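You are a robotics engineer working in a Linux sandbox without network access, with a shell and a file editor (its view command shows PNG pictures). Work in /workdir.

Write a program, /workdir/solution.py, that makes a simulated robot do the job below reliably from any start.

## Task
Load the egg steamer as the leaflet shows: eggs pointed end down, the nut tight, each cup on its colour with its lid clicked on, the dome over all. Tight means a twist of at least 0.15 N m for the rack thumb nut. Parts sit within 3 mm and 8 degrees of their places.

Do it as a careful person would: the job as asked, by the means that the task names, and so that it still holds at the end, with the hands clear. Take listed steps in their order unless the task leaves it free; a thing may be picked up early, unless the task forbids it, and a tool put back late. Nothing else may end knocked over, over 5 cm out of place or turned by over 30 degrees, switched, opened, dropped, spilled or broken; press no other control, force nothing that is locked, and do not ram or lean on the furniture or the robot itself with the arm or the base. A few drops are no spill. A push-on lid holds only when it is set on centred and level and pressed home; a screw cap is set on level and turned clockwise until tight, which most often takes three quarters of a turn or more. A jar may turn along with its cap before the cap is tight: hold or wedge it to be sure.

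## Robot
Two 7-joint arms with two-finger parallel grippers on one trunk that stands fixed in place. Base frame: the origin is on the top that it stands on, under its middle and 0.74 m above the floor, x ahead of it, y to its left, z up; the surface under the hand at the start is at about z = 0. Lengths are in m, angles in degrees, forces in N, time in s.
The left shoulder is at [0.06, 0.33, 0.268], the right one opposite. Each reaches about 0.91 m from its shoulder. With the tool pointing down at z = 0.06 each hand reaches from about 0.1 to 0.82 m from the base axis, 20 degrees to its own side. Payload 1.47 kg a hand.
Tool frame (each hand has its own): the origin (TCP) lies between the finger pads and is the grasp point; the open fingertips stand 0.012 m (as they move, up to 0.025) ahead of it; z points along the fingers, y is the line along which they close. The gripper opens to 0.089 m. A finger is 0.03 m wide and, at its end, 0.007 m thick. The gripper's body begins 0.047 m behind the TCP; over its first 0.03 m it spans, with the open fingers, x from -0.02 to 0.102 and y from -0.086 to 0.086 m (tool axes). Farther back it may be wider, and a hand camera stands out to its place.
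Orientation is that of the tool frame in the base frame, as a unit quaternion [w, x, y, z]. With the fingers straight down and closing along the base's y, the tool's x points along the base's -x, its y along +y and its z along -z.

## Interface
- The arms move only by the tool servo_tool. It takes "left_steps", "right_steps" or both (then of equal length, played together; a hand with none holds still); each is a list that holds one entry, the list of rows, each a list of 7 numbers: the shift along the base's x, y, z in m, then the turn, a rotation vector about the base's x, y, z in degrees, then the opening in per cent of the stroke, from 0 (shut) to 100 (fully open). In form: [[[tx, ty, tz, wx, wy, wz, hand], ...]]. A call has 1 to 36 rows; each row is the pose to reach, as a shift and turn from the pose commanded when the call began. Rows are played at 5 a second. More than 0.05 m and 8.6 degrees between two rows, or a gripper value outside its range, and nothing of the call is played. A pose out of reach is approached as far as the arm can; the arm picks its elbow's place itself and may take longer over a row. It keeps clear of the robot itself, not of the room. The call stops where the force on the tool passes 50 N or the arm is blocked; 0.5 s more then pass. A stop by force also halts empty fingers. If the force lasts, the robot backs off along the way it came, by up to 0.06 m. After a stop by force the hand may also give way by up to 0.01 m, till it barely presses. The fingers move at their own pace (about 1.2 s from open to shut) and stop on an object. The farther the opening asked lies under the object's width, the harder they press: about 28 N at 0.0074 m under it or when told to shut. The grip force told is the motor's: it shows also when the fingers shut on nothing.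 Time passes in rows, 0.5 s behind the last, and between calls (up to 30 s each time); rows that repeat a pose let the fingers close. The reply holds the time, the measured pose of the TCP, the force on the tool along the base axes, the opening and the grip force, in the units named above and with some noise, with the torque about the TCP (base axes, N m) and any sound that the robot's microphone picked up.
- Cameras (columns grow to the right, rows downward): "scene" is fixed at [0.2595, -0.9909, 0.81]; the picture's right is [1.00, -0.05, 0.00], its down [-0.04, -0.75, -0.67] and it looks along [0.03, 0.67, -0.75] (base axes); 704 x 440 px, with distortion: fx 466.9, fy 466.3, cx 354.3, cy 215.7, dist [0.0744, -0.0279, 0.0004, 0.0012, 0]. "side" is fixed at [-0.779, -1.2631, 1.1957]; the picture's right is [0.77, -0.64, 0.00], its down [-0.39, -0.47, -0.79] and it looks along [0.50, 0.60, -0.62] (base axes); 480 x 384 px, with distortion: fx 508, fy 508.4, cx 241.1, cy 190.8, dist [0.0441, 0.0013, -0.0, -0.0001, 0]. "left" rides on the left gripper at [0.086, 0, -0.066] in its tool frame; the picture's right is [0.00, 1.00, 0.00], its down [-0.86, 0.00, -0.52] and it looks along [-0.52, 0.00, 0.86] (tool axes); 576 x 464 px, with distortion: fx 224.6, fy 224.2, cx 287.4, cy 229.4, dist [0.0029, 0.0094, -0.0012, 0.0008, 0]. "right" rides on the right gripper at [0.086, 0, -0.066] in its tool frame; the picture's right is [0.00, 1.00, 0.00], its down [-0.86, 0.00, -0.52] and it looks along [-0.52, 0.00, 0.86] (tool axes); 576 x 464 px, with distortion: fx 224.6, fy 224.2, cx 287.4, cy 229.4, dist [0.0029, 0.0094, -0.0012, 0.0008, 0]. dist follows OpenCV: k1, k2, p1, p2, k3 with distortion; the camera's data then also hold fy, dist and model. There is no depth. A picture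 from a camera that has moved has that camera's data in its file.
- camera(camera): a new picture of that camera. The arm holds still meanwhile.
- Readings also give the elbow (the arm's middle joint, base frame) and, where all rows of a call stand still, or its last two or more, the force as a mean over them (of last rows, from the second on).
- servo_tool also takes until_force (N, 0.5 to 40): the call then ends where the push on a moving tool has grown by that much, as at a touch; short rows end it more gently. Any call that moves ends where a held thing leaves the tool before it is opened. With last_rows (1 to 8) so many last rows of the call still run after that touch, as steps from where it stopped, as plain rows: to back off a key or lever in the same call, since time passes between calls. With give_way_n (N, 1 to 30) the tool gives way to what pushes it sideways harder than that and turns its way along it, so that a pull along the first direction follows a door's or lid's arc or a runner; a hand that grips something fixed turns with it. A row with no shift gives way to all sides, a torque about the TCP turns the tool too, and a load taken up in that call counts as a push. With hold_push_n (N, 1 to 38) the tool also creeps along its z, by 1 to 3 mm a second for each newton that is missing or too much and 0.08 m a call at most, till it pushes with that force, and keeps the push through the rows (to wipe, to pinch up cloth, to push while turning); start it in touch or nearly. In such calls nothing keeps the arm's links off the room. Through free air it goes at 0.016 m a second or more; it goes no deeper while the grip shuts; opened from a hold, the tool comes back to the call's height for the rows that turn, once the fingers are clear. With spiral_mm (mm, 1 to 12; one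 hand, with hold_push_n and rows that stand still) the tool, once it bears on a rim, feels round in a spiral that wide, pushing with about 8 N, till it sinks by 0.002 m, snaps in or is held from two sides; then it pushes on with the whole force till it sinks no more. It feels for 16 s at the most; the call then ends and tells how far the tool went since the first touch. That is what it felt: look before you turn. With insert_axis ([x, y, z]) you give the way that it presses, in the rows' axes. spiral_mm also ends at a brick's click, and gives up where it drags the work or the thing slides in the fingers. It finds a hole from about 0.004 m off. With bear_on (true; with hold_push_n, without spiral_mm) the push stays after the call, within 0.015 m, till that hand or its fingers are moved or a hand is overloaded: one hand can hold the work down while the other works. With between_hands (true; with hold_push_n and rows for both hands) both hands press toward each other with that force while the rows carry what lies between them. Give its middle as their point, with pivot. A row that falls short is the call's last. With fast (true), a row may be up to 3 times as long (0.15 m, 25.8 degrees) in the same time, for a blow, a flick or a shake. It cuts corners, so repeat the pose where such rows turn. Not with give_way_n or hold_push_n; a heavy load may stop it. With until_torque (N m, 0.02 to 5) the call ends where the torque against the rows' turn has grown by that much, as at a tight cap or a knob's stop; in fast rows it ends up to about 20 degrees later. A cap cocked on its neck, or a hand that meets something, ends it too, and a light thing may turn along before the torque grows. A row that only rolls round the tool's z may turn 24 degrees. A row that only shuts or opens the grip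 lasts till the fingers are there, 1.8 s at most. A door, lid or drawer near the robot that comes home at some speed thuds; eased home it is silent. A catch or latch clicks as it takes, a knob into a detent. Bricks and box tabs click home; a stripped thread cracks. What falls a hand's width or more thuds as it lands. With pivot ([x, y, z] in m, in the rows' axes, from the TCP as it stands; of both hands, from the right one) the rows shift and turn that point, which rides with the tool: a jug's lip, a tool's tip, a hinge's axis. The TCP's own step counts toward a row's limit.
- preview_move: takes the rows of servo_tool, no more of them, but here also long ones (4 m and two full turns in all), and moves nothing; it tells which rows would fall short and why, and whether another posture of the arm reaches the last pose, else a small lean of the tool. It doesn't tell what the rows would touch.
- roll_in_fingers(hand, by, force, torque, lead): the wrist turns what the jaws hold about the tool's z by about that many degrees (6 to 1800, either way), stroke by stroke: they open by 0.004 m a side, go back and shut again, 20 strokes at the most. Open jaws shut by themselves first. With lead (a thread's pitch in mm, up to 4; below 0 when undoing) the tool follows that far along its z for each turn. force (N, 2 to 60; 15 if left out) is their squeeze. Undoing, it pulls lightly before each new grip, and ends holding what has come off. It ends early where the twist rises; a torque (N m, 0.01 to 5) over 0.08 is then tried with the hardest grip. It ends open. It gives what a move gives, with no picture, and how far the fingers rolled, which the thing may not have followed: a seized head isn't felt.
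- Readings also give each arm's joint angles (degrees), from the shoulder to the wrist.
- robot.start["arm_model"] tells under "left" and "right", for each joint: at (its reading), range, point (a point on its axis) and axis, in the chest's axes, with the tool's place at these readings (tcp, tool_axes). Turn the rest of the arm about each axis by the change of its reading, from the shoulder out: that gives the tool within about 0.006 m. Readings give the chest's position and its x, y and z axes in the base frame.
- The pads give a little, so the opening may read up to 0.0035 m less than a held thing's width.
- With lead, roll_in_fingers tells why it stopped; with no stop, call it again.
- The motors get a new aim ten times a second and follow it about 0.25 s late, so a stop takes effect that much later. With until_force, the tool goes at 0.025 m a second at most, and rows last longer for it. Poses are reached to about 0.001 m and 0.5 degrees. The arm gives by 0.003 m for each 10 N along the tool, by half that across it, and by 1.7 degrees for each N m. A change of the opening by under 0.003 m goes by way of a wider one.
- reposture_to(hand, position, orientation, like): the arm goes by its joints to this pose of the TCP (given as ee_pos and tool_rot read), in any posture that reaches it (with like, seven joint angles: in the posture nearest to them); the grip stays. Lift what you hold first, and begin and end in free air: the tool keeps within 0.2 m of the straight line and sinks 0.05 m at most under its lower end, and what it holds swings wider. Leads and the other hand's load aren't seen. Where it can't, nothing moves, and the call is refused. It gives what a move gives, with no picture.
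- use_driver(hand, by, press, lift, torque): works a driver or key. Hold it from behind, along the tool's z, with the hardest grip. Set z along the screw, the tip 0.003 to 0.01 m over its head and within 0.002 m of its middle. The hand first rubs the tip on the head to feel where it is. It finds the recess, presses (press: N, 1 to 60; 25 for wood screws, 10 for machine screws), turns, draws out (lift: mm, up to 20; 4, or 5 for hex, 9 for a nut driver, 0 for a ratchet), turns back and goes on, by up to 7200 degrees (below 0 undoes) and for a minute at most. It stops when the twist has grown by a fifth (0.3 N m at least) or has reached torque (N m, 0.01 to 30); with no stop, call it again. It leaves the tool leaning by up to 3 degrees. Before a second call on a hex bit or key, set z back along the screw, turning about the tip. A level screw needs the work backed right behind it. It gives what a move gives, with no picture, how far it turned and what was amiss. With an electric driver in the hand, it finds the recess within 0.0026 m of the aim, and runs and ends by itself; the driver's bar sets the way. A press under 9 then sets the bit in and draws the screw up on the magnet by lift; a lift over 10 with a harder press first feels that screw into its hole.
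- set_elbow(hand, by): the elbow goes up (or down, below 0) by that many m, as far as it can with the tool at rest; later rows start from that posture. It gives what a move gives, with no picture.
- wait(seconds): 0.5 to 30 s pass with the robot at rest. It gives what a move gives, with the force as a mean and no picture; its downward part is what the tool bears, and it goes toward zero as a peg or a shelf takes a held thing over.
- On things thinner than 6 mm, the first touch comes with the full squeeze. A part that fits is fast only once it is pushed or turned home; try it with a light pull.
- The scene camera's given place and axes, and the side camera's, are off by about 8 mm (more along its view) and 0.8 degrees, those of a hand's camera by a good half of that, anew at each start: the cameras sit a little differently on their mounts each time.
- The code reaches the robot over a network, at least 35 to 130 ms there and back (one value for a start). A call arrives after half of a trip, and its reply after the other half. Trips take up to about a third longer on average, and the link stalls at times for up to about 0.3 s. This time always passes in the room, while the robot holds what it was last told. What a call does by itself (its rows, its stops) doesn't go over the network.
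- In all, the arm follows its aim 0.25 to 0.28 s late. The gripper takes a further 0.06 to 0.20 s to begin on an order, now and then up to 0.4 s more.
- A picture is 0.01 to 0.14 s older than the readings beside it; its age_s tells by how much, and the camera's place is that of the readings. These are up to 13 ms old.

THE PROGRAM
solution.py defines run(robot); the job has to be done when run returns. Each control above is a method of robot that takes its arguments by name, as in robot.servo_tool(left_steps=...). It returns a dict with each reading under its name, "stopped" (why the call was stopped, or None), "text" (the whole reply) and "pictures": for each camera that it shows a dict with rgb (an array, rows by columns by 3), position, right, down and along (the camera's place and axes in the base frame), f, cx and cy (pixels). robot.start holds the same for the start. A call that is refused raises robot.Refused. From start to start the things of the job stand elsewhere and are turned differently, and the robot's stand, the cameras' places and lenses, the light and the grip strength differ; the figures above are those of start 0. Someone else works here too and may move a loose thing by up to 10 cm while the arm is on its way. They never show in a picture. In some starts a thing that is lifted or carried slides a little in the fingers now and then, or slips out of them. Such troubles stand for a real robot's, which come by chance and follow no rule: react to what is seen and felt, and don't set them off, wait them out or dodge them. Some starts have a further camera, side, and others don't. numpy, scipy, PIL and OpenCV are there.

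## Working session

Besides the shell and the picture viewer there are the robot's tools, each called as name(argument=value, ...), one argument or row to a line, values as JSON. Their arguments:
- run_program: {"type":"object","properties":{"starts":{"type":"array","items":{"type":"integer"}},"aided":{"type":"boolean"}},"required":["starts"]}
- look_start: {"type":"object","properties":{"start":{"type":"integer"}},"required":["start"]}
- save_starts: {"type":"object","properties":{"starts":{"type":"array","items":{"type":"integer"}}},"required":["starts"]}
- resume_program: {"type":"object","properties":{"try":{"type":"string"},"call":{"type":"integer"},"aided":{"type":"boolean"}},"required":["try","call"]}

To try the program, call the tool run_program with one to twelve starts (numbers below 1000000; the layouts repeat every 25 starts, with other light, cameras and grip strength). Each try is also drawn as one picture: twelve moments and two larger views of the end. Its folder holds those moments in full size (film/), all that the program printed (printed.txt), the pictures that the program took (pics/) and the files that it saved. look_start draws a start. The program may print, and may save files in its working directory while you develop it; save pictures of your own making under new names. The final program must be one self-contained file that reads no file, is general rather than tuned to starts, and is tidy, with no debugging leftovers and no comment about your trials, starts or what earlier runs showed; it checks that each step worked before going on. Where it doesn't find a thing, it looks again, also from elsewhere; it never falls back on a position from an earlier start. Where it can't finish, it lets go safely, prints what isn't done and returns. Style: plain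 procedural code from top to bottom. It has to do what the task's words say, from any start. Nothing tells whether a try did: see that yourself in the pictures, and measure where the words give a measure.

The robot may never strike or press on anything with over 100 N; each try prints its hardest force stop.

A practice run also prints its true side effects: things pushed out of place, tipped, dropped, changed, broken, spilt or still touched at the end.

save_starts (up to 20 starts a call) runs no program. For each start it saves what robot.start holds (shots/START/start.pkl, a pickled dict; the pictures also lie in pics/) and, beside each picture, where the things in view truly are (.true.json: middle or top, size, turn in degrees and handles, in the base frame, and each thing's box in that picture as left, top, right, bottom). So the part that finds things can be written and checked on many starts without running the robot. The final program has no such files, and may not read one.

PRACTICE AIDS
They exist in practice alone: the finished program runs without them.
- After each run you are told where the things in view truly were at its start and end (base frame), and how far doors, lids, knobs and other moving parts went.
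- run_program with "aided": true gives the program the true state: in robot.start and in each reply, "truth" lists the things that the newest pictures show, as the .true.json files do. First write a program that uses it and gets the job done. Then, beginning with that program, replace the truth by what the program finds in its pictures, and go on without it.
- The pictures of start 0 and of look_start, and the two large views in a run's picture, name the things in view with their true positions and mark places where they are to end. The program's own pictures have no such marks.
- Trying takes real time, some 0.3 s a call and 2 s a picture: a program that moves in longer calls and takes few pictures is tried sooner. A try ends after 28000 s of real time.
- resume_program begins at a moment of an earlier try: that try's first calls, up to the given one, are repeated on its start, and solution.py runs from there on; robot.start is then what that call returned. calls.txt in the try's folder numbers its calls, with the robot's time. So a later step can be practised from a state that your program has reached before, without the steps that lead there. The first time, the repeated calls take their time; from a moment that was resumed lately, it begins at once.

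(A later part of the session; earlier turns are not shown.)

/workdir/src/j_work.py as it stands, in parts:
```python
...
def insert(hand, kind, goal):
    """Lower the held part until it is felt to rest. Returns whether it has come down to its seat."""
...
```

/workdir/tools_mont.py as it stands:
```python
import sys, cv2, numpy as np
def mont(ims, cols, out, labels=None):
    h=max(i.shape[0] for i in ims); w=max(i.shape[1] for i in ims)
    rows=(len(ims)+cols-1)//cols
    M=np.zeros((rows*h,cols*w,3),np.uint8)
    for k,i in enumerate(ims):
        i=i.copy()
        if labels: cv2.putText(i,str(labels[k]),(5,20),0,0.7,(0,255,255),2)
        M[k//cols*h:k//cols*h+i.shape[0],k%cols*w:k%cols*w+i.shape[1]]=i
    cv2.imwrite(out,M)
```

run_program(
  starts=[314,401,403,405,407,409,410,413,414,418,420,424],
)

```text
start 314: the program ran to its end; ended at 1276 s after 509 calls; force stops 0; side effects: none; picture: runs/040_start314/film.png
truly, at the start (base frame, m): egg steamer base middle [0.367, -0.27, 0.039], turned -94.0 degrees; egg rack middle [0.409, -0.07, 0.01], turned -93.0 degrees; brown egg middle [0.17, 0.083, 0.032], turned -109.0 degrees; brown egg middle [0.152, 0.028, 0.032], turned -109.0 degrees; brown egg middle [0.133, -0.027, 0.032], turned -109.0 degrees; brown egg middle [0.225, 0.064, 0.032], turned -109.0 degrees; brown egg middle [0.207, 0.01, 0.032], turned -109.0 degrees; brown egg middle [0.188, -0.045, 0.032], turned -109.0 degrees; tier post middle [0.208, 0.15, 0.041], turned -66.0 degrees; cup rack middle [0.417, 0.143, 0.01], turned -98.0 degrees; green egg bite cup middle [0.17, -0.398, 0.015], turned -93.0 degrees; orange egg bite cup middle [0.131, -0.484, 0.015], turned -75.0 degrees; green egg bite cup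 middle [0.266, -0.458, 0.015], turned -58.0 degrees; orange egg bite cup middle [0.371, -0.479, 0.015], turned -77.0 degrees; steamer dome middle [0.522, -0.501, 0.075], turned -75.0 degrees; rack thumb nut middle [0.18, 0.223, 0.009], turned -100.0 degrees
truly, at the end (base frame, m): egg steamer base middle [0.367, -0.27, 0.039], turned -94.0 degrees; egg rack middle [0.367, -0.27, 0.05], turned -94.0 degrees; brown egg middle [0.323, -0.239, 0.072], turned -164.0 degrees; brown egg middle [0.371, -0.216, 0.072], turned 151.0 degrees; brown egg middle [0.416, -0.247, 0.072], turned 115.0 degrees; brown egg middle [0.32, -0.294, 0.072], turned 145.0 degrees; brown egg middle [0.365, -0.322, 0.072], turned 163.0 degrees; brown egg middle [0.411, -0.299, 0.072], turned -137.0 degrees; tier post middle [0.367, -0.27, 0.101], turned -96.0 degrees; cup rack middle [0.367, -0.27, 0.118], turned -96.0 degrees; green egg bite cup middle [0.398, -0.308, 0.127], turned -147.0 degrees; orange egg bite cup middle [0.33, -0.301, 0.127], turned -9.0 degrees; green egg bite cup middle [0.337, -0.232, 0.127], turned -87.0 degrees; orange egg bite cup middle [0.404, -0.24, 0.127], turned -59.0 degrees; steamer dome middle [0.366, -0.27, 0.121], turned -152.0 degrees; rack thumb nut middle [0.367, -0.27, 0.137], turned -170.0 degrees
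egg rack: it slipped out of the fingers
The steamer is loaded.

start 401: the program ran to its end; ended at 1211 s after 476 calls; force stops 0; side effects: none; picture: runs/040_start401/film.png
truly, at the start (base frame, m): egg steamer base middle [0.266, -0.212, 0.039], turned -65.0 degrees; egg rack middle [0.387, 0.045, 0.01], turned -79.0 degrees; brown egg middle [0.169, 0.109, 0.032], turned -97.0 degrees; brown egg middle [0.162, 0.051, 0.032], turned -97.0 degrees; brown egg middle [0.155, -0.006, 0.032], turned -97.0 degrees; brown egg middle [0.226, 0.102, 0.032], turned -97.0 degrees; brown egg middle [0.219, 0.044, 0.032], turned -97.0 degrees; brown egg middle [0.212, -0.013, 0.032], turned -97.0 degrees; tier post middle [0.238, 0.202, 0.041], turned -100.0 degrees; cup rack middle [0.399, 0.259, 0.01], turned -134.0 degrees; green egg bite cup middle [0.209, -0.377, 0.015], turned -101.0 degrees; orange egg bite cup middle [0.192, -0.468, 0.015], turned -70.0 degrees; green egg bite cup middle [0.339, -0.38, 0.015], turned -93.0 degrees; orange egg bite cup middle [0.318, -0.462, 0.015], turned -81.0 degrees; steamer dome middle [0.494, -0.361, 0.075], turned -97.0 degrees; rack thumb nut middle [0.14, 0.214, 0.009], turned -121.0 degrees
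truly, at the end (base frame, m): egg steamer base middle [0.266, -0.212, 0.039], turned -65.0 degrees; egg rack middle [0.266, -0.212, 0.05], turned -65.0 degrees; brown egg middle [0.288, -0.259, 0.072], turned -156.0 degrees; brown egg middle [0.244, -0.164, 0.072], turned -150.0 degrees; brown egg middle [0.296, -0.168, 0.072], turned 156.0 degrees; brown egg middle [0.236, -0.255, 0.072], turned -108.0 degrees; brown egg middle [0.212, -0.207, 0.072], turned -54.0 degrees; brown egg middle [0.319, -0.216, 0.072], turned -114.0 degrees; tier post middle [0.266, -0.212, 0.101], turned -65.0 degrees; cup rack middle [0.266, -0.212, 0.118], turned -66.0 degrees; green egg bite cup middle [0.221, -0.194, 0.127], turned -106.0 degrees; orange egg bite cup middle [0.283, -0.167, 0.127], turned 7.0 degrees; green egg bite cup middle [0.313, -0.229, 0.127], turned -15.0 degrees; orange egg bite cup middle [0.248, -0.257, 0.127], turned -22.0 degrees; steamer dome middle [0.265, -0.211, 0.121], turned -57.0 degrees; rack thumb nut middle [0.266, -0.212, 0.137], turned -64.0 degrees
dome: it is not where it was seen last
The steamer is loaded.

start 403: the program ran to its end; ended at 1331 s after 510 calls; force stops 0; side effects: none; picture: runs/040_start403/film.png
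truly, at the start (base frame, m): egg steamer base middle [0.228, -0.247, 0.039], turned -90.0 degrees; egg rack middle [0.345, -0.026, 0.01], turned -84.0 degrees; brown egg middle [0.133, 0.063, 0.032], turned -94.0 degrees; brown egg middle [0.129, 0.005, 0.032], turned -94.0 degrees; brown egg middle [0.125, -0.052, 0.032], turned -94.0 degrees; brown egg middle [0.191, 0.059, 0.032], turned -94.0 degrees; brown egg middle [0.187, 0.001, 0.032], turned -94.0 degrees; brown egg middle [0.183, -0.057, 0.032], turned -94.0 degrees; tier post middle [0.066, 0.096, 0.041], turned -76.0 degrees; cup rack middle [0.342, 0.214, 0.01], turned -81.0 degrees; green egg bite cup middle [0.17, -0.424, 0.015], turned -102.0 degrees; orange egg bite cup middle [0.063, -0.427, 0.015], turned -120.0 degrees; green egg bite cup middle [0.25, -0.405, 0.015], turned -100.0 degrees; orange egg bite cup middle [0.162, -0.517, 0.015], turned -113.0 degrees; steamer dome middle [0.391, -0.478, 0.075], turned -79.0 degrees; rack thumb nut middle [0.044, 0.207, 0.009], turned -90.0 degrees
truly, at the end (base frame, m): egg steamer base middle [0.228, -0.247, 0.039], turned -90.0 degrees; egg rack middle [0.228, -0.247, 0.05], turned -90.0 degrees; brown egg middle [0.183, -0.22, 0.072], turned -160.0 degrees; brown egg middle [0.228, -0.194, 0.072], turned -118.0 degrees; brown egg middle [0.274, -0.22, 0.072], turned 134.0 degrees; brown egg middle [0.183, -0.273, 0.072], turned -112.0 degrees; brown egg middle [0.229, -0.301, 0.072], turned -136.0 degrees; brown egg middle [0.273, -0.273, 0.072], turned -136.0 degrees; tier post middle [0.227, -0.247, 0.101], turned -91.0 degrees; cup rack middle [0.227, -0.247, 0.118], turned -94.0 degrees; green egg bite cup middle [0.195, -0.209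, 0.127], turned 38.0 degrees; orange egg bite cup middle [0.265, -0.215, 0.127], turned -28.0 degrees; green egg bite cup middle [0.259, -0.284, 0.127], turned 154.0 degrees; orange egg bite cup middle [0.19, -0.279, 0.127], turned -50.0 degrees; steamer dome middle [0.228, -0.246, 0.121], turned -73.0 degrees; rack thumb nut middle [0.227, -0.247, 0.137], turned 7.0 degrees
The steamer is loaded.

start 405: the program ran to its end; ended at 1164 s after 482 calls; force stops 0; side effects: none; picture: runs/040_start405/film.png
truly, at the start (base frame, m): egg steamer base middle [0.264, -0.26, 0.039], turned -67.0 degrees; egg rack middle [0.392, -0.031, 0.01], turned -79.0 degrees; brown egg middle [0.106, 0.03, 0.032], turned -72.0 degrees; brown egg middle [0.124, -0.025, 0.032], turned -72.0 degrees; brown egg middle [0.141, -0.08, 0.032], turned -72.0 degrees; brown egg middle [0.161, 0.048, 0.032], turned -72.0 degrees; brown egg middle [0.179, -0.007, 0.032], turned -72.0 degrees; brown egg middle [0.197, -0.063, 0.032], turned -72.0 degrees; tier post middle [0.224, 0.115, 0.041], turned -51.0 degrees; cup rack middle [0.385, 0.226, 0.01], turned -95.0 degrees; green egg bite cup middle [0.18, -0.426, 0.015], turned -81.0 degrees; orange egg bite cup middle [0.226, -0.514, 0.015], turned -83.0 degrees; green egg bite cup middle [0.325, -0.436, 0.015], turned -72.0 degrees; orange egg bite cup middle [0.257, -0.421, 0.015], turned -86.0 degrees; steamer dome middle [0.549, -0.394, 0.075], turned -113.0 degrees; rack thumb nut middle [0.142, 0.219, 0.009], turned -59.0 degrees
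truly, at the end (base frame, m): egg steamer base middle [0.264, -0.26, 0.039], turned -67.0 degrees; egg rack middle [0.265, -0.261, 0.05], turned -67.0 degrees; brown egg middle [0.213, -0.255, 0.072], turned -104.0 degrees; brown egg middle [0.316, -0.268, 0.072], turned -43.0 degrees; brown egg middle [0.296, -0.218, 0.072], turned 179.0 degrees; brown egg middle [0.232, -0.304, 0.072], turned -175.0 degrees; brown egg middle [0.243, -0.213, 0.072], turned -110.0 degrees; brown egg middle [0.285, -0.309, 0.072], turned -169.0 degrees; tier post middle [0.264, -0.26, 0.101], turned -66.0 degrees; cup rack middle [0.264, -0.26, 0.118], turned -67.0 degrees; green egg bite cup middle [0.311, -0.279, 0.127], turned -96.0 degrees; orange egg bite cup middle [0.283, -0.214, 0.127], turned 28.0 degrees; green egg bite cup middle [0.219, -0.243, 0.127], turned -50.0 degrees; orange egg bite cup middle [0.246, -0.305, 0.127], turned -33.0 degrees; steamer dome middle [0.265, -0.26, 0.121], turned -179.0 degrees; rack thumb nut middle [0.264, -0.26, 0.137], turned -101.0 degrees
cup: it is not where it was seen last
The steamer is loaded.

start 407: the program ran to its end; ended at 1162 s after 459 calls; force stops 0; side effects: none; picture: runs/040_start407/film.png
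truly, at the start (base frame, m): egg steamer base middle [0.257, -0.263, 0.039], turned -104.0 degrees; egg rack middle [0.365, 0.01, 0.01], turned -70.0 degrees; brown egg middle [0.155, 0.056, 0.032], turned -93.0 degrees; brown egg middle [0.151, -0.002, 0.032], turned -93.0 degrees; brown egg middle [0.148, -0.06, 0.032], turned -93.0 degrees; brown egg middle [0.212, 0.053, 0.032], turned -93.0 degrees; brown egg middle [0.209, -0.005, 0.032], turned -93.0 degrees; brown egg middle [0.206, -0.063, 0.032], turned -93.0 degrees; tier post middle [0.161, 0.161, 0.041], turned -43.0 degrees; cup rack middle [0.304, 0.213, 0.01], turned -132.0 degrees; green egg bite cup middle [0.108, -0.429, 0.015], turned -104.0 degrees; orange egg bite cup middle [0.139, -0.51, 0.015], turned -87.0 degrees; green egg bite cup middle [0.243, -0.422, 0.015], turned -79.0 degrees; orange egg bite cup middle [0.205, -0.518, 0.015], turned -81.0 degrees; steamer dome middle [0.385, -0.492, 0.075], turned -96.0 degrees; rack thumb nut middle [0.055, 0.094, 0.009], turned -56.0 degrees
truly, at the end (base frame, m): egg steamer base middle [0.257, -0.263, 0.039], turned -104.0 degrees; egg rack middle [0.257, -0.263, 0.05], turned -104.0 degrees; brown egg middle [0.244, -0.315, 0.072], turned 127.0 degrees; brown egg middle [0.296, -0.3, 0.072], turned 133.0 degrees; brown egg middle [0.308, -0.248, 0.072], turned -101.0 degrees; brown egg middle [0.206, -0.277, 0.072], turned -113.0 degrees; brown egg middle [0.219, -0.226, 0.072], turned -89.0 degrees; brown egg middle [0.271, -0.212, 0.072], turned -149.0 degrees; tier post middle [0.257, -0.263, 0.101], turned 74.0 degrees; cup rack middle [0.257, -0.263, 0.118], turned -108.0 degrees; green egg bite cup middle [0.278, -0.307,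 0.127], turned -40.0 degrees; orange egg bite cup middle [0.3, -0.241, 0.127], turned -33.0 degrees; green egg bite cup middle [0.235, -0.219, 0.127], turned -21.0 degrees; orange egg bite cup middle [0.212, -0.285, 0.127], turned -15.0 degrees; steamer dome middle [0.258, -0.263, 0.121], turned -146.0 degrees; rack thumb nut middle [0.257, -0.263, 0.137], turned 171.0 degrees
cup: it is not where it was seen last
The steamer is loaded.

start 409: the program ran to its end; ended at 1233 s after 502 calls; force stops 0; side effects: none; picture: runs/040_start409/film.png
truly, at the start (base frame, m): egg steamer base middle [0.236, -0.263, 0.039], turned -108.0 degrees; egg rack middle [0.365, 0.01, 0.01], turned -70.0 degrees; brown egg middle [0.122, 0.033, 0.032], turned -70.0 degrees; brown egg middle [0.141, -0.022, 0.032], turned -70.0 degrees; brown egg middle [0.161, -0.076, 0.032], turned -70.0 degrees; brown egg middle [0.176, 0.053, 0.032], turned -70.0 degrees; brown egg middle [0.196, -0.002, 0.032], turned -70.0 degrees; brown egg middle [0.215, -0.057, 0.032], turned -70.0 degrees; tier post middle [0.04, 0.119, 0.041], turned -88.0 degrees; cup rack middle [0.306, 0.188, 0.01], turned -94.0 degrees; green egg bite cup middle [0.121, -0.429, 0.015], turned -70.0 degrees; orange egg bite cup middle [0.046, -0.487, 0.015], turned -111.0 degrees; green egg bite cup middle [0.198, -0.441, 0.015], turned -63.0 degrees; orange egg bite cup middle [0.233, -0.512, 0.015], turned -91.0 degrees; steamer dome middle [0.376, -0.54, 0.075], turned -83.0 degrees; rack thumb nut middle [0.16, 0.215, 0.009], turned -84.0 degrees
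truly, at the end (base frame, m): egg steamer base middle [0.236, -0.263, 0.039], turned -108.0 degrees; egg rack middle [0.237, -0.263, 0.05], turned -108.0 degrees; brown egg middle [0.271, -0.302, 0.072], turned -130.0 degrees; brown egg middle [0.253, -0.213, 0.072], turned -148.0 degrees; brown egg middle [0.289, -0.252, 0.072], turned -40.0 degrees; brown egg middle [0.185, -0.275, 0.072], turned -112.0 degrees; brown egg middle [0.221, -0.314, 0.072], turned -148.0 degrees; brown egg middle [0.201, -0.223, 0.072], turned -16.0 degrees; tier post middle [0.236, -0.263, 0.101], turned 71.0 degrees; cup rack middle [0.236, -0.263, 0.118], turned 71.0 degrees; green egg bite cup middle [0.257, -0.308, 0.127], turned -77.0 degrees; orange egg bite cup middle [0.281, -0.243, 0.127], turned -21.0 degrees; green egg bite cup middle [0.215, -0.219, 0.127], turned -27.0 degrees; orange egg bite cup middle [0.192, -0.285, 0.127], turned 63.0 degrees; steamer dome middle [0.237, -0.262, 0.121], turned -82.0 degrees; rack thumb nut middle [0.236, -0.263, 0.137], turned -106.0 degrees
cup rack: it is not where it was seen last
The steamer is loaded.

start 410: the program ran to its end; ended at 1319 s after 536 calls; force stops 0; side effects: none; picture: runs/040_start410/film.png
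truly, at the start (base frame, m): egg steamer base middle [0.361, -0.162, 0.039], turned -81.0 degrees; egg rack middle [0.384, 0.084, 0.01], turned -76.0 degrees; brown egg middle [0.137, 0.054, 0.032], turned -89.0 degrees; brown egg middle [0.137, -0.004, 0.032], turned -89.0 degrees; brown egg middle [0.138, -0.062, 0.032], turned -89.0 degrees; brown egg middle [0.195, 0.055, 0.032], turned -89.0 degrees; brown egg middle [0.195, -0.003, 0.032], turned -89.0 degrees; brown egg middle [0.196, -0.061, 0.032], turned -89.0 degrees; tier post middle [0.271, 0.26, 0.041], turned -107.0 degrees; cup rack middle [0.406, 0.325, 0.01], turned -103.0 degrees; green egg bite cup middle [0.17, -0.24, 0.015], turned -75.0 degrees; orange egg bite cup middle [0.197, -0.352, 0.015], turned -125.0 degrees; green egg bite cup middle [0.344, -0.318, 0.015], turned -54.0 degrees; orange egg bite cup middle [0.34, -0.416, 0.015], turned -88.0 degrees; steamer dome middle [0.488, -0.386, 0.075], turned -96.0 degrees; rack thumb nut middle [0.22, 0.275, 0.009], turned -101.0 degrees
truly, at the end (base frame, m): egg steamer base middle [0.361, -0.162, 0.039], turned -81.0 degrees; egg rack middle [0.36, -0.162, 0.05], turned -81.0 degrees; brown egg middle [0.353, -0.11, 0.072], turned 151.0 degrees; brown egg middle [0.41, -0.18, 0.072], turned -162.0 degrees; brown egg middle [0.311, -0.143, 0.072], turned -92.0 degrees; brown egg middle [0.368, -0.214, 0.072], turned 76.0 degrees; brown egg middle [0.401, -0.128, 0.072], turned 107.0 degrees; brown egg middle [0.32, -0.196, 0.072], turned 166.0 degrees; tier post middle [0.361, -0.162, 0.101], turned -81.0 degrees; cup rack middle [0.36, -0.162, 0.118], turned -81.0 degrees; green egg bite cup middle [0.4, -0.192, 0.127], turned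 167.0 degrees; orange egg bite cup middle [0.39, -0.123, 0.127], turned -91.0 degrees; green egg bite cup middle [0.32, -0.133, 0.127], turned -4.0 degrees; steamer dome middle [0.361, -0.162, 0.121], turned 126.0 degrees; rack thumb nut middle [0.361, -0.162, 0.137], turned 108.0 degrees; cup lid middle [0.39, -0.123, 0.141], turned -10.0 degrees
egg: it slipped out of the fingers
dome: it is not where it was seen last
The steamer is loaded.

start 413: the program ran to its end; ended at 1204 s after 478 calls; force stops 0; side effects: none; picture: runs/040_start413/film.png
truly, at the start (base frame, m): egg steamer base middle [0.311, -0.285, 0.039], turned -84.0 degrees; egg rack middle [0.348, -0.059, 0.01], turned -63.0 degrees; brown egg middle [0.128, 0.011, 0.032], turned -100.0 degrees; brown egg middle [0.119, -0.047, 0.032], turned -100.0 degrees; brown egg middle [0.109, -0.104, 0.032], turned -100.0 degrees; brown egg middle [0.185, 0.001, 0.032], turned -100.0 degrees; brown egg middle [0.176, -0.056, 0.032], turned -100.0 degrees; brown egg middle [0.166, -0.113, 0.032], turned -100.0 degrees; tier post middle [0.091, 0.136, 0.041], turned -64.0 degrees; cup rack middle [0.356, 0.16, 0.01], turned -94.0 degrees; green egg bite cup middle [0.143, -0.409, 0.015], turned -74.0 degrees; orange egg bite cup middle [0.11, -0.507, 0.015], turned -102.0 degrees; green egg bite cup middle [0.235, -0.432, 0.015], turned -77.0 degrees; orange egg bite cup middle [0.233, -0.507, 0.015], turned -107.0 degrees; steamer dome middle [0.439, -0.52, 0.075], turned -87.0 degrees; rack thumb nut middle [0.19, 0.202, 0.009], turned -109.0 degrees
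truly, at the end (base frame, m): egg steamer base middle [0.311, -0.285, 0.039], turned -84.0 degrees; egg rack middle [0.311, -0.285, 0.05], turned -84.0 degrees; brown egg middle [0.263, -0.263, 0.072], turned -86.0 degrees; brown egg middle [0.355, -0.254, 0.072], turned 171.0 degrees; brown egg middle [0.36, -0.306, 0.072], turned -171.0 degrees; brown egg middle [0.269, -0.317, 0.072], turned -129.0 degrees; brown egg middle [0.318, -0.338, 0.072], turned 171.0 degrees; tier post middle [0.311, -0.286, 0.101], turned 97.0 degrees; cup rack middle [0.311, -0.285, 0.118], turned -84.0 degrees; green egg bite cup middle [0.349, -0.316, 0.127], turned -112.0 degrees; orange egg bite cup middle [0.341, -0.248, 0.127], turned -21.0 degrees; green egg bite cup middle [0.273, -0.255, 0.127], turned -95.0 degrees; orange egg bite cup middle [0.28, -0.323, 0.127], turned -48.0 degrees; steamer dome middle [0.312, -0.285, 0.121], turned -166.0 degrees; rack thumb nut middle [0.311, -0.286, 0.137], turned 178.0 degrees; cup lid middle [0.349, -0.316, 0.141], turned -67.0 degrees
The steamer is loaded.

start 414: the program ran to its end; ended at 1128 s after 436 calls; force stops 0; side effects: none; picture: runs/040_start414/film.png
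truly, at the start (base frame, m): egg steamer base middle [0.367, -0.27, 0.039], turned -94.0 degrees; egg rack middle [0.409, -0.07, 0.01], turned -93.0 degrees; brown egg middle [0.17, 0.083, 0.032], turned -109.0 degrees; brown egg middle [0.152, 0.028, 0.032], turned -109.0 degrees; brown egg middle [0.133, -0.027, 0.032], turned -109.0 degrees; brown egg middle [0.225, 0.064, 0.032], turned -109.0 degrees; brown egg middle [0.207, 0.01, 0.032], turned -109.0 degrees; brown egg middle [0.188, -0.045, 0.032], turned -109.0 degrees; tier post middle [0.208, 0.15, 0.041], turned -66.0 degrees; cup rack middle [0.417, 0.143, 0.01], turned -98.0 degrees; green egg bite cup middle [0.17, -0.398, 0.015], turned -93.0 degrees; orange egg bite cup middle [0.131, -0.484, 0.015], turned -75.0 degrees; green egg bite cup middle [0.266, -0.458, 0.015], turned -58.0 degrees; orange egg bite cup middle [0.371, -0.479, 0.015], turned -77.0 degrees; steamer dome middle [0.522, -0.501, 0.075], turned -75.0 degrees; rack thumb nut middle [0.18, 0.223, 0.009], turned -100.0 degrees
truly, at the end (base frame, m): egg steamer base middle [0.367, -0.27, 0.039], turned -94.0 degrees; egg rack middle [0.367, -0.27, 0.05], turned -94.0 degrees; brown egg middle [0.323, -0.24, 0.072], turned -161.0 degrees; brown egg middle [0.371, -0.217, 0.072], turned 151.0 degrees; brown egg middle [0.413, -0.248, 0.072], turned 126.0 degrees; brown egg middle [0.318, -0.293, 0.072], turned 150.0 degrees; brown egg middle [0.362, -0.322, 0.072], turned 156.0 degrees; brown egg middle [0.41, -0.301, 0.072], turned -143.0 degrees; tier post middle [0.367, -0.27, 0.101], turned -95.0 degrees; cup rack middle [0.367, -0.27, 0.118], turned -95.0 degrees; green egg bite cup middle [0.398, -0.308, 0.127],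 turned -147.0 degrees; orange egg bite cup middle [0.329, -0.301, 0.127], turned -9.0 degrees; green egg bite cup middle [0.337, -0.233, 0.127], turned -88.0 degrees; orange egg bite cup middle [0.405, -0.239, 0.127], turned -58.0 degrees; steamer dome middle [0.367, -0.27, 0.121], turned -153.0 degrees; rack thumb nut middle [0.367, -0.27, 0.137], turned -171.0 degrees
The steamer is loaded.

start 418: the program ran to its end; ended at 1147 s after 460 calls; force stops 0; side effects: none; picture: runs/040_start418/film.png
truly, at the start (base frame, m): egg steamer base middle [0.275, -0.28, 0.039], turned -89.0 degrees; egg rack middle [0.378, -0.046, 0.01], turned -55.0 degrees; brown egg middle [0.148, 0.017, 0.032], turned -106.0 degrees; brown egg middle [0.132, -0.039, 0.032], turned -106.0 degrees; brown egg middle [0.116, -0.094, 0.032], turned -106.0 degrees; brown egg middle [0.204, 0.001, 0.032], turned -106.0 degrees; brown egg middle [0.188, -0.055, 0.032], turned -106.0 degrees; brown egg middle [0.171, -0.111, 0.032], turned -106.0 degrees; tier post middle [0.143, 0.157, 0.041], turned -112.0 degrees; cup rack middle [0.392, 0.2, 0.01], turned -119.0 degrees; green egg bite cup middle [0.205, -0.435, 0.015], turned -109.0 degrees; orange egg bite cup middle [0.107, -0.425, 0.015], turned -64.0 degrees; green egg bite cup middle [0.32, -0.43, 0.015], turned -106.0 degrees; orange egg bite cup middle [0.308, -0.501, 0.015], turned -99.0 degrees; steamer dome middle [0.48, -0.499, 0.075], turned -68.0 degrees; rack thumb nut middle [0.229, 0.256, 0.009], turned -78.0 degrees
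truly, at the end (base frame, m): egg steamer base middle [0.275, -0.28, 0.039], turned -89.0 degrees; egg rack middle [0.275, -0.28, 0.05], turned -88.0 degrees; brown egg middle [0.229, -0.255, 0.072], turned -165.0 degrees; brown egg middle [0.273, -0.227, 0.072], turned 172.0 degrees; brown egg middle [0.32, -0.252, 0.072], turned 117.0 degrees; brown egg middle [0.231, -0.308, 0.072], turned -128.0 degrees; brown egg middle [0.277, -0.334, 0.072], turned -152.0 degrees; brown egg middle [0.322, -0.306, 0.072], turned -140.0 degrees; tier post middle [0.275, -0.28, 0.101], turned -89.0 degrees; cup rack middle [0.275, -0.28, 0.118], turned -90.0 degrees; green egg bite cup middle [0.309, -0.315, 0.127], turned -158.0 degrees; orange egg bite cup middle [0.308, -0.246, 0.127], turned 7.0 degrees; green egg bite cup middle [0.241, -0.246, 0.127], turned -131.0 degrees; orange egg bite cup middle [0.24, -0.315, 0.127], turned -51.0 degrees; steamer dome middle [0.276, -0.282, 0.121], turned -144.0 degrees; rack thumb nut middle [0.275, -0.28, 0.137], turned -151.0 degrees
The steamer is loaded.

start 420: the program ran to its end; ended at 1165 s after 469 calls; force stops 0; side effects: none; picture: runs/040_start420/film.png
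truly, at the start (base frame, m): egg steamer base middle [0.341, -0.252, 0.039], turned -87.0 degrees; egg rack middle [0.408, -0.041, 0.01], turned -72.0 degrees; brown egg middle [0.123, -0.045, 0.032], turned -80.0 degrees; brown egg middle [0.133, -0.102, 0.032], turned -80.0 degrees; brown egg middle [0.143, -0.16, 0.032], turned -80.0 degrees; brown egg middle [0.18, -0.035, 0.032], turned -80.0 degrees; brown egg middle [0.19, -0.092, 0.032], turned -80.0 degrees; brown egg middle [0.2, -0.149, 0.032], turned -80.0 degrees; tier post middle [0.167, 0.133, 0.041], turned -85.0 degrees; cup rack middle [0.43, 0.231, 0.01], turned -122.0 degrees; green egg bite cup middle [0.196, -0.365, 0.015], turned -59.0 degrees; orange egg bite cup middle [0.163, -0.441, 0.015], turned -104.0 degrees; green egg bite cup middle [0.273, -0.434, 0.015], turned -88.0 degrees; orange egg bite cup middle [0.252, -0.522, 0.015], turned -75.0 degrees; steamer dome middle [0.485, -0.533, 0.075], turned -88.0 degrees; rack thumb nut middle [0.189, 0.237, 0.009], turned -121.0 degrees
truly, at the end (base frame, m): egg steamer base middle [0.341, -0.252, 0.039], turned -87.0 degrees; egg rack middle [0.342, -0.253, 0.05], turned -87.0 degrees; brown egg middle [0.388, -0.277, 0.072], turned -113.0 degrees; brown egg middle [0.34, -0.2, 0.072], turned -149.0 degrees; brown egg middle [0.386, -0.225, 0.072], turned 156.0 degrees; brown egg middle [0.298, -0.282, 0.072], turned 169.0 degrees; brown egg middle [0.295, -0.229, 0.072], turned 163.0 degrees; brown egg middle [0.346, -0.305, 0.072], turned 169.0 degrees; cup rack middle [0.341, -0.253, 0.118], turned -88.0 degrees; green egg bite cup middle [0.378, -0.287, 0.127], turned -125.0 degrees; orange egg bite cup middle [0.375, -0.217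, 0.127], turned -43.0 degrees; green egg bite cup middle [0.307, -0.22, 0.127], turned -117.0 degrees; orange egg bite cup middle [0.307, -0.289, 0.127], turned -18.0 degrees; steamer dome middle [0.342, -0.253, 0.121], turned -158.0 degrees; rack thumb nut middle [0.341, -0.253, 0.137], turned 175.0 degrees; cup lid middle [0.375, -0.217, 0.141], turned 88.0 degrees
The steamer is loaded.

start 424: the program ran to its end; ended at 1217 s after 468 calls; force stops 0; side effects: none; picture: runs/040_start424/film.png
truly, at the start (base frame, m): egg steamer base middle [0.28, -0.133, 0.039], turned -89.0 degrees; egg rack middle [0.367, 0.15, 0.01], turned -57.0 degrees; brown egg middle [0.139, 0.209, 0.032], turned -100.0 degrees; brown egg middle [0.129, 0.152, 0.032], turned -100.0 degrees; brown egg middle [0.12, 0.095, 0.032], turned -100.0 degrees; brown egg middle [0.196, 0.2, 0.032], turned -100.0 degrees; brown egg middle [0.187, 0.142, 0.032], turned -100.0 degrees; brown egg middle [0.177, 0.085, 0.032], turned -100.0 degrees; tier post middle [0.216, 0.294, 0.041], turned -56.0 degrees; cup rack middle [0.378, 0.362, 0.01], turned -86.0 degrees; green egg bite cup middle [0.195, -0.275, 0.015], turned -103.0 degrees; orange egg bite cup middle [0.124, -0.251, 0.015], turned -101.0 degrees; green egg bite cup middle [0.283, -0.302, 0.015], turned -90.0 degrees; orange egg bite cup middle [0.292, -0.377, 0.015], turned -88.0 degrees; steamer dome middle [0.499, -0.29, 0.075], turned -106.0 degrees; rack thumb nut middle [0.185, 0.369, 0.009], turned -95.0 degrees
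truly, at the end (base frame, m): egg steamer base middle [0.28, -0.133, 0.039], turned -89.0 degrees; egg rack middle [0.28, -0.132, 0.05], turned -89.0 degrees; brown egg middle [0.327, -0.158, 0.072], turned -39.0 degrees; brown egg middle [0.281, -0.185, 0.072], turned 142.0 degrees; brown egg middle [0.236, -0.16, 0.072], turned -128.0 degrees; tier post middle [0.28, -0.133, 0.101], turned -90.0 degrees; cup rack middle [0.28, -0.132, 0.118], turned -91.0 degrees; green egg bite cup middle [0.315, -0.167, 0.127], turned -157.0 degrees; orange egg bite cup middle [0.315, -0.097, 0.127], turned 173.0 degrees; green egg bite cup middle [0.245, -0.096, 0.127], turned -131.0 degrees; orange egg bite cup middle [0.245, -0.166, 0.127], turned -70.0 degrees; steamer dome middle [0.281, -0.133, 0.121], turned -153.0 degrees; rack thumb nut middle [0.28, -0.133, 0.137], turned -159.0 degrees; cup lid middle [0.315, -0.097, 0.141], turned -8.0 degrees; cup lid middle [0.315, -0.167, 0.141], turned -82.0 degrees; cup lid middle [0.245, -0.096, 0.141], turned 29.0 degrees
The steamer is loaded.
```

```bash
cd /workdir && md5sum solution.py tmp/solution_040.py && wc -l solution.py && ls && cat tmp/ends.py && cat tmp/pv.py && python3 tmp/ends.py 040
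```

```text
f0bc4199aa3bbeef25d253b7d984c70c  solution.py
f0bc4199aa3bbeef25d253b7d984c70c  tmp/solution_040.py
1640 solution.py
build.sh
ctx.sh
dev_ba.py
dev_core.py
dev_dims.py
dev_fing.py
dev_plan.py
dev_sec.py
dev_v.py
dv.py
ed.py
geo.py
lib_move.py
mkheld.py
mkinj.sh
mkset.py
pics
runs
shots
solution.py
src
start0
t_askew.py
t_close.py
t_col.py
t_held.py
t_lplan.py
t_lying.py
t_seated.py
t_seated2.py
t_survey.py
t_tier.py
t_tier2.py
t_track.py
t_uplan.py
tmp
tools_mont.py
tools_view.py
import sys,glob,json,cv2,numpy as np
sys.path.insert(0,'/workdir')
from tools_mont import mont
ims,L=[],[]
for d in sorted(glob.glob(f'runs/{sys.argv[1]}_*')):
    f=sorted(glob.glob(d+'/pics/*.png'))[-1]
    im=cv2.imread(f)[90:370,148:428]
    im=(255*np.clip(im/np.percentile(im,99.5),0,1)**.8).astype(np.uint8)
    ims.append(cv2.resize(im,(330,330),interpolation=cv2.INTER_CUBIC)); L.append(d[-3:])
mont(ims,4,'tmp/m.png',L)
import glob,cv2,json,sys,numpy as np
sys.path.insert(0,'/workdir')
from tools_mont import mont
F=sorted(glob.glob(f'runs/{sys.argv[1]}/pics/*.png'))
K=list(map(int,sys.argv[2:]))
ims=[]
for k in K:
    im=cv2.imread(F[k])[70:370,138:438]; im=(255*np.clip(im/np.percentile(im,99.5),0,1)**.8).astype(np.uint8); ims.append(cv2.resize(im,(400,400),interpolation=cv2.INTER_CUBIC))
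mont(ims,4,'tmp/m.png',K)
```

View /workdir/tmp/m.png

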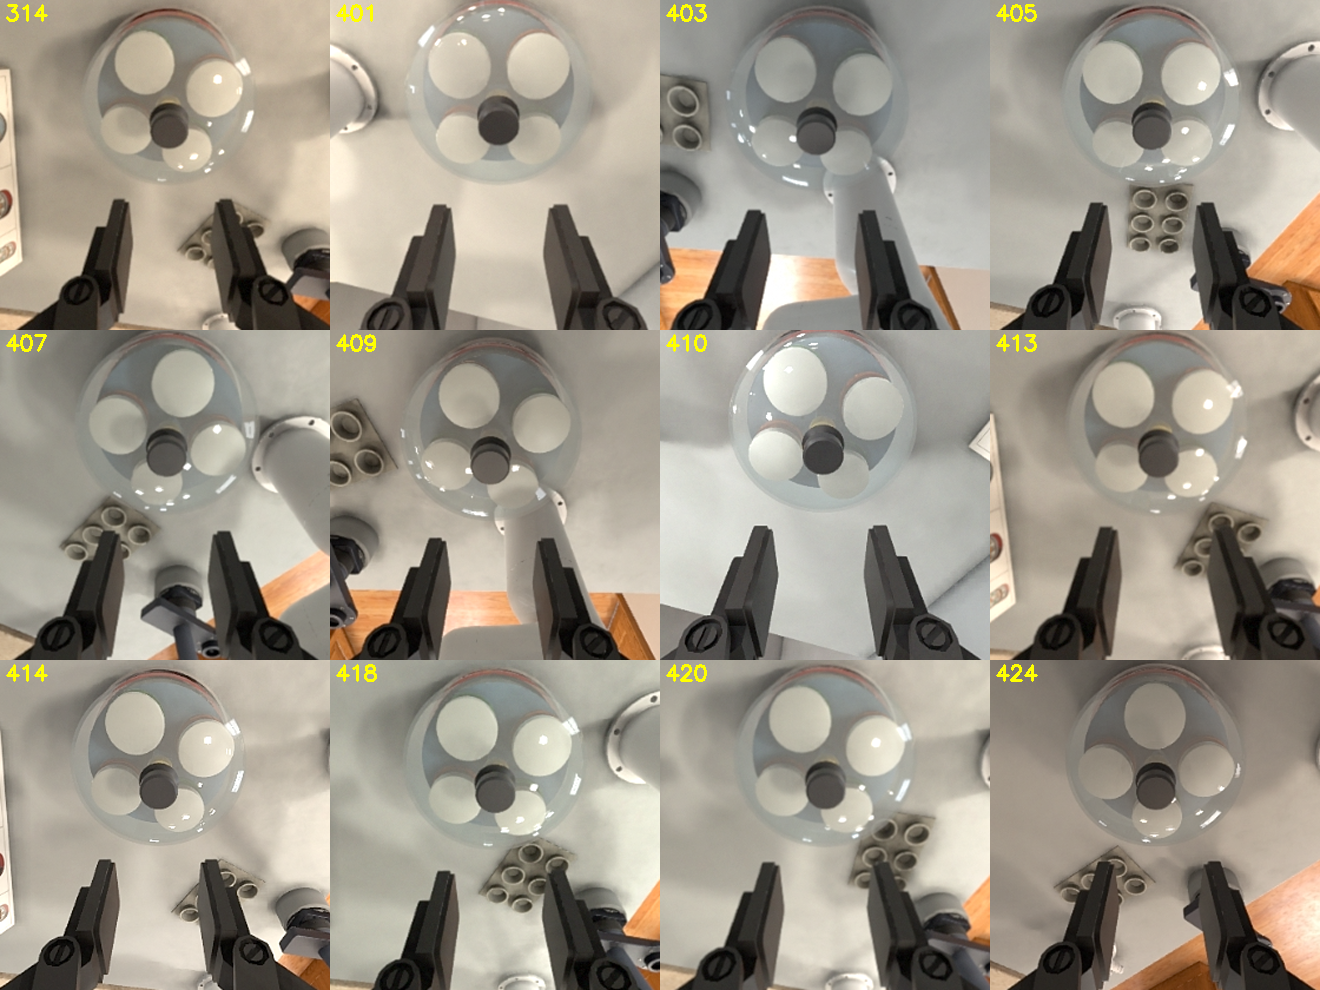

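```bash
cd /workdir && cat runs/040_start424/printed.txt | head -80; ls runs/040_start424/pics | grep png | wc -l; ls runs/040_start424
```

```text
The steamer is loaded.
95
calls.txt
film
film.png
pics
printed.txt
solution.py
```

```bash
cd /workdir && python3 tmp/pv.py 040_start424 38 39 40 41 42 43 44 45 46 47 48 49
```

```text
(no output)
```

View /workdir/tmp/m.png

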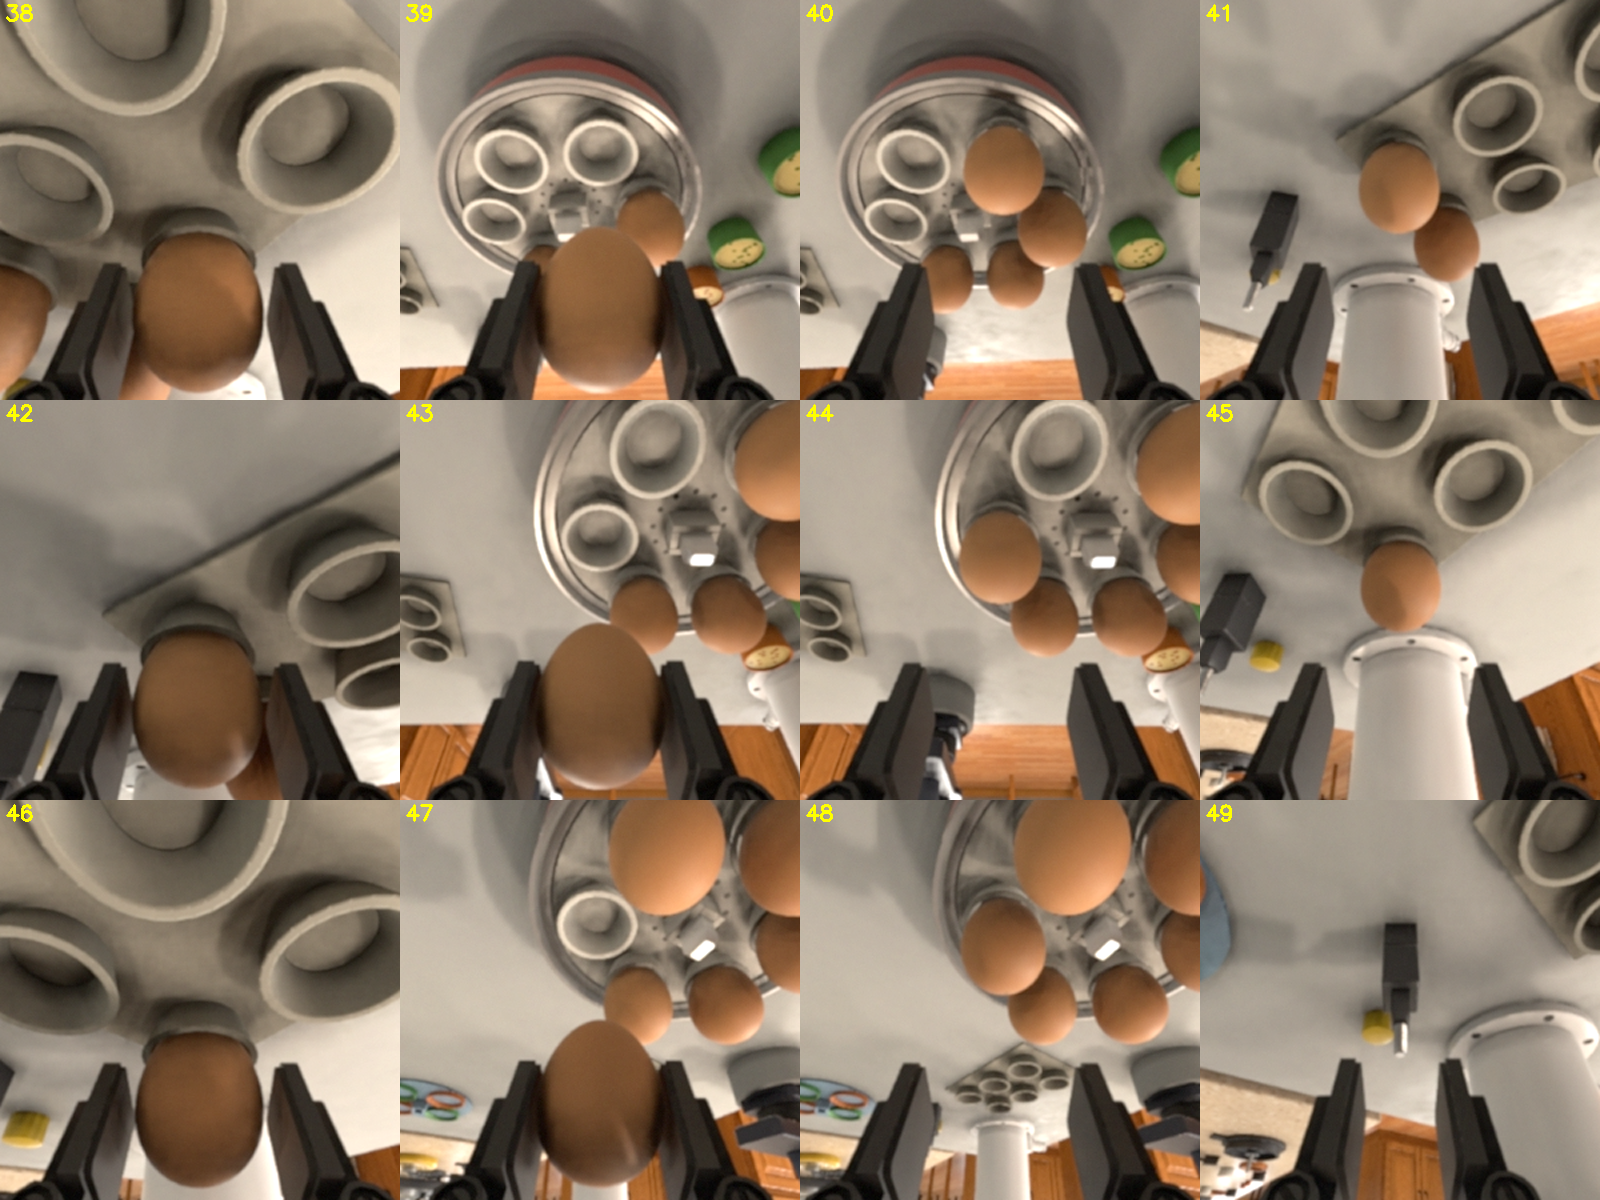

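```bash
cd /workdir && for s in 410 413 420; do echo $s $(ls runs/040_start$s/pics | grep -c png); cat runs/040_start$s/printed.txt; done
cat > tmp/pv3.py <<'E'
import glob,cv2,sys,numpy as np
sys.path.insert(0,'/workdir')
from tools_mont import mont
ims,L=[],[]
for spec in sys.argv[1:]:
    s,ks=spec.split(':')
    F=sorted(glob.glob(f'runs/040_start{s}/pics/*.png'))
    for k in map(int,ks.split(',')):
        im=cv2.imread(F[k])[30:400,103:473]; im=(255*np.clip(im/np.percentile(im,99.5),0,1)**.8).astype(np.uint8); ims.append(cv2.resize(im,(260,260),interpolation=cv2.INTER_AREA)); L.append(f'{s}:{k}')
mont(ims,6,'tmp/m.png',L)
E
python3 tmp/pv3.py 413:46,47,48,49,50,51,52,53,54,55,56,57 420:48,49,50,51,52,53,54,55,56,57,58,59
```

```text
410 108
egg: it slipped out of the fingers
dome: it is not where it was seen last
The steamer is loaded.
413 98
The steamer is loaded.
420 98
The steamer is loaded.
```

View /workdir/tmp/m.png

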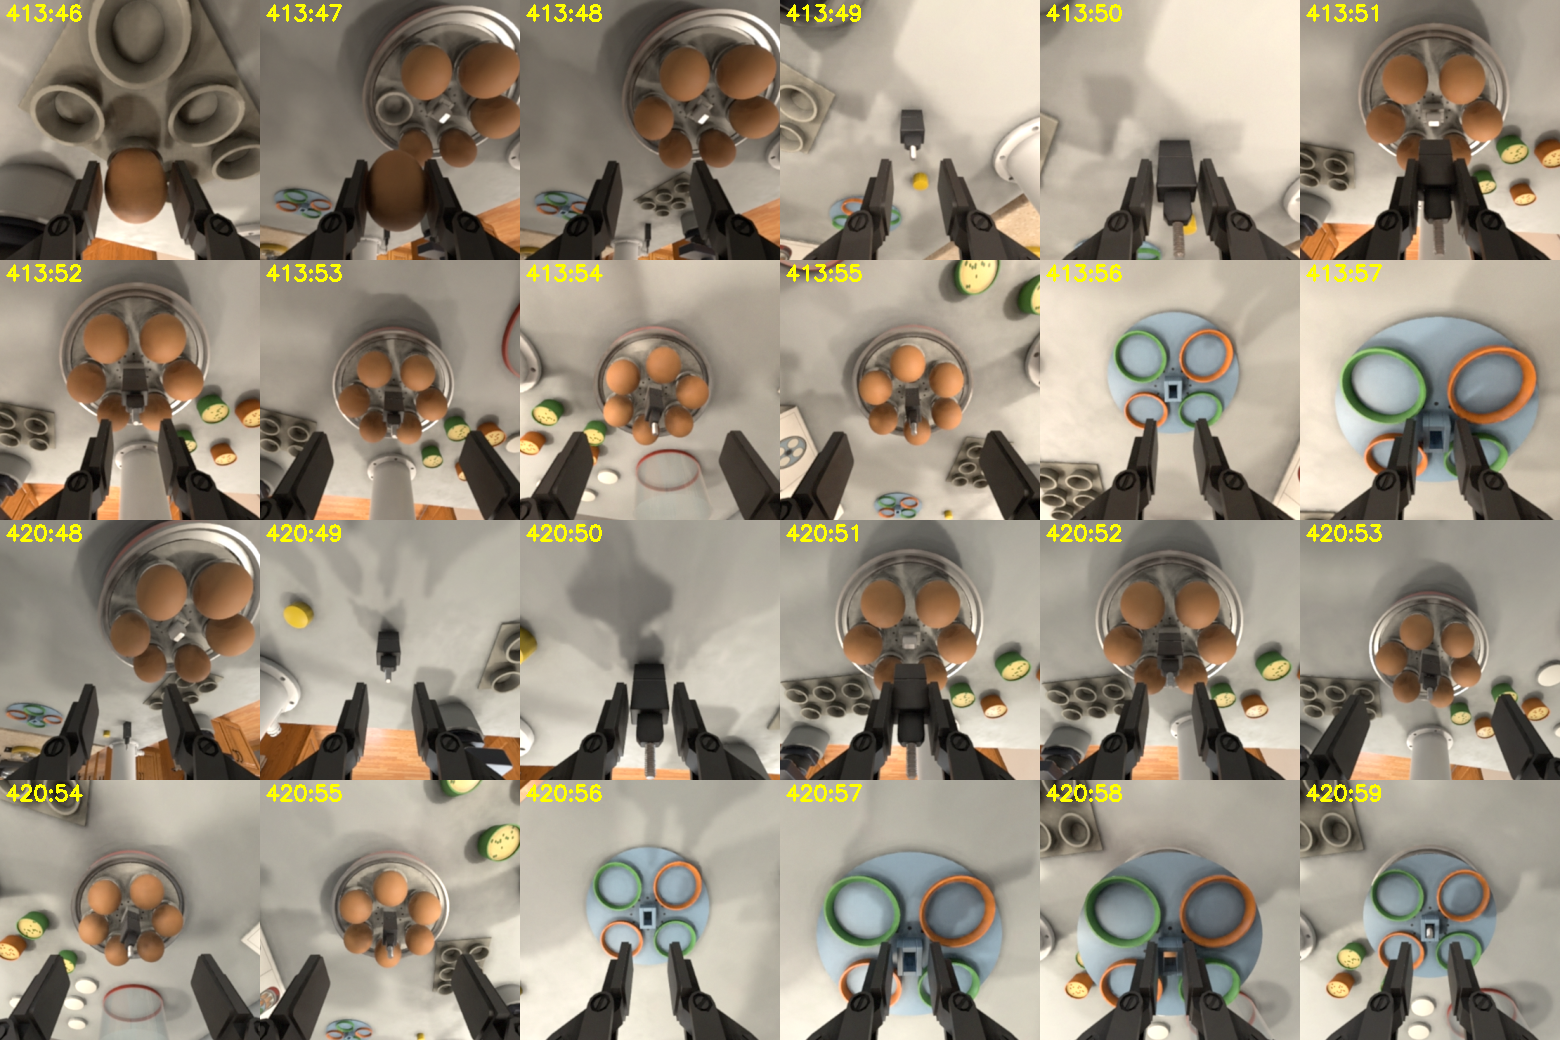

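```bash
cd /workdir && python3 tmp/pv3.py 410:54,56,58,60,62,64,70,72,74,76,78,80,82,83,84,85,86,88,90,92,94,96,98,107; cmp solution.py runs/040_start410/solution.py && echo same; python3 -m py_compile solution.py && echo compiles; grep -nE "open\(|imread|np\.load|pickle|truth|imwrite|\.save\(" solution.py; grep -nE "^(import|from) " solution.py
```

```text
same
compiles
12:import re
13:from types import SimpleNamespace
15:import cv2
16:import numpy as np
17:from scipy.spatial.transform import Rotation
```

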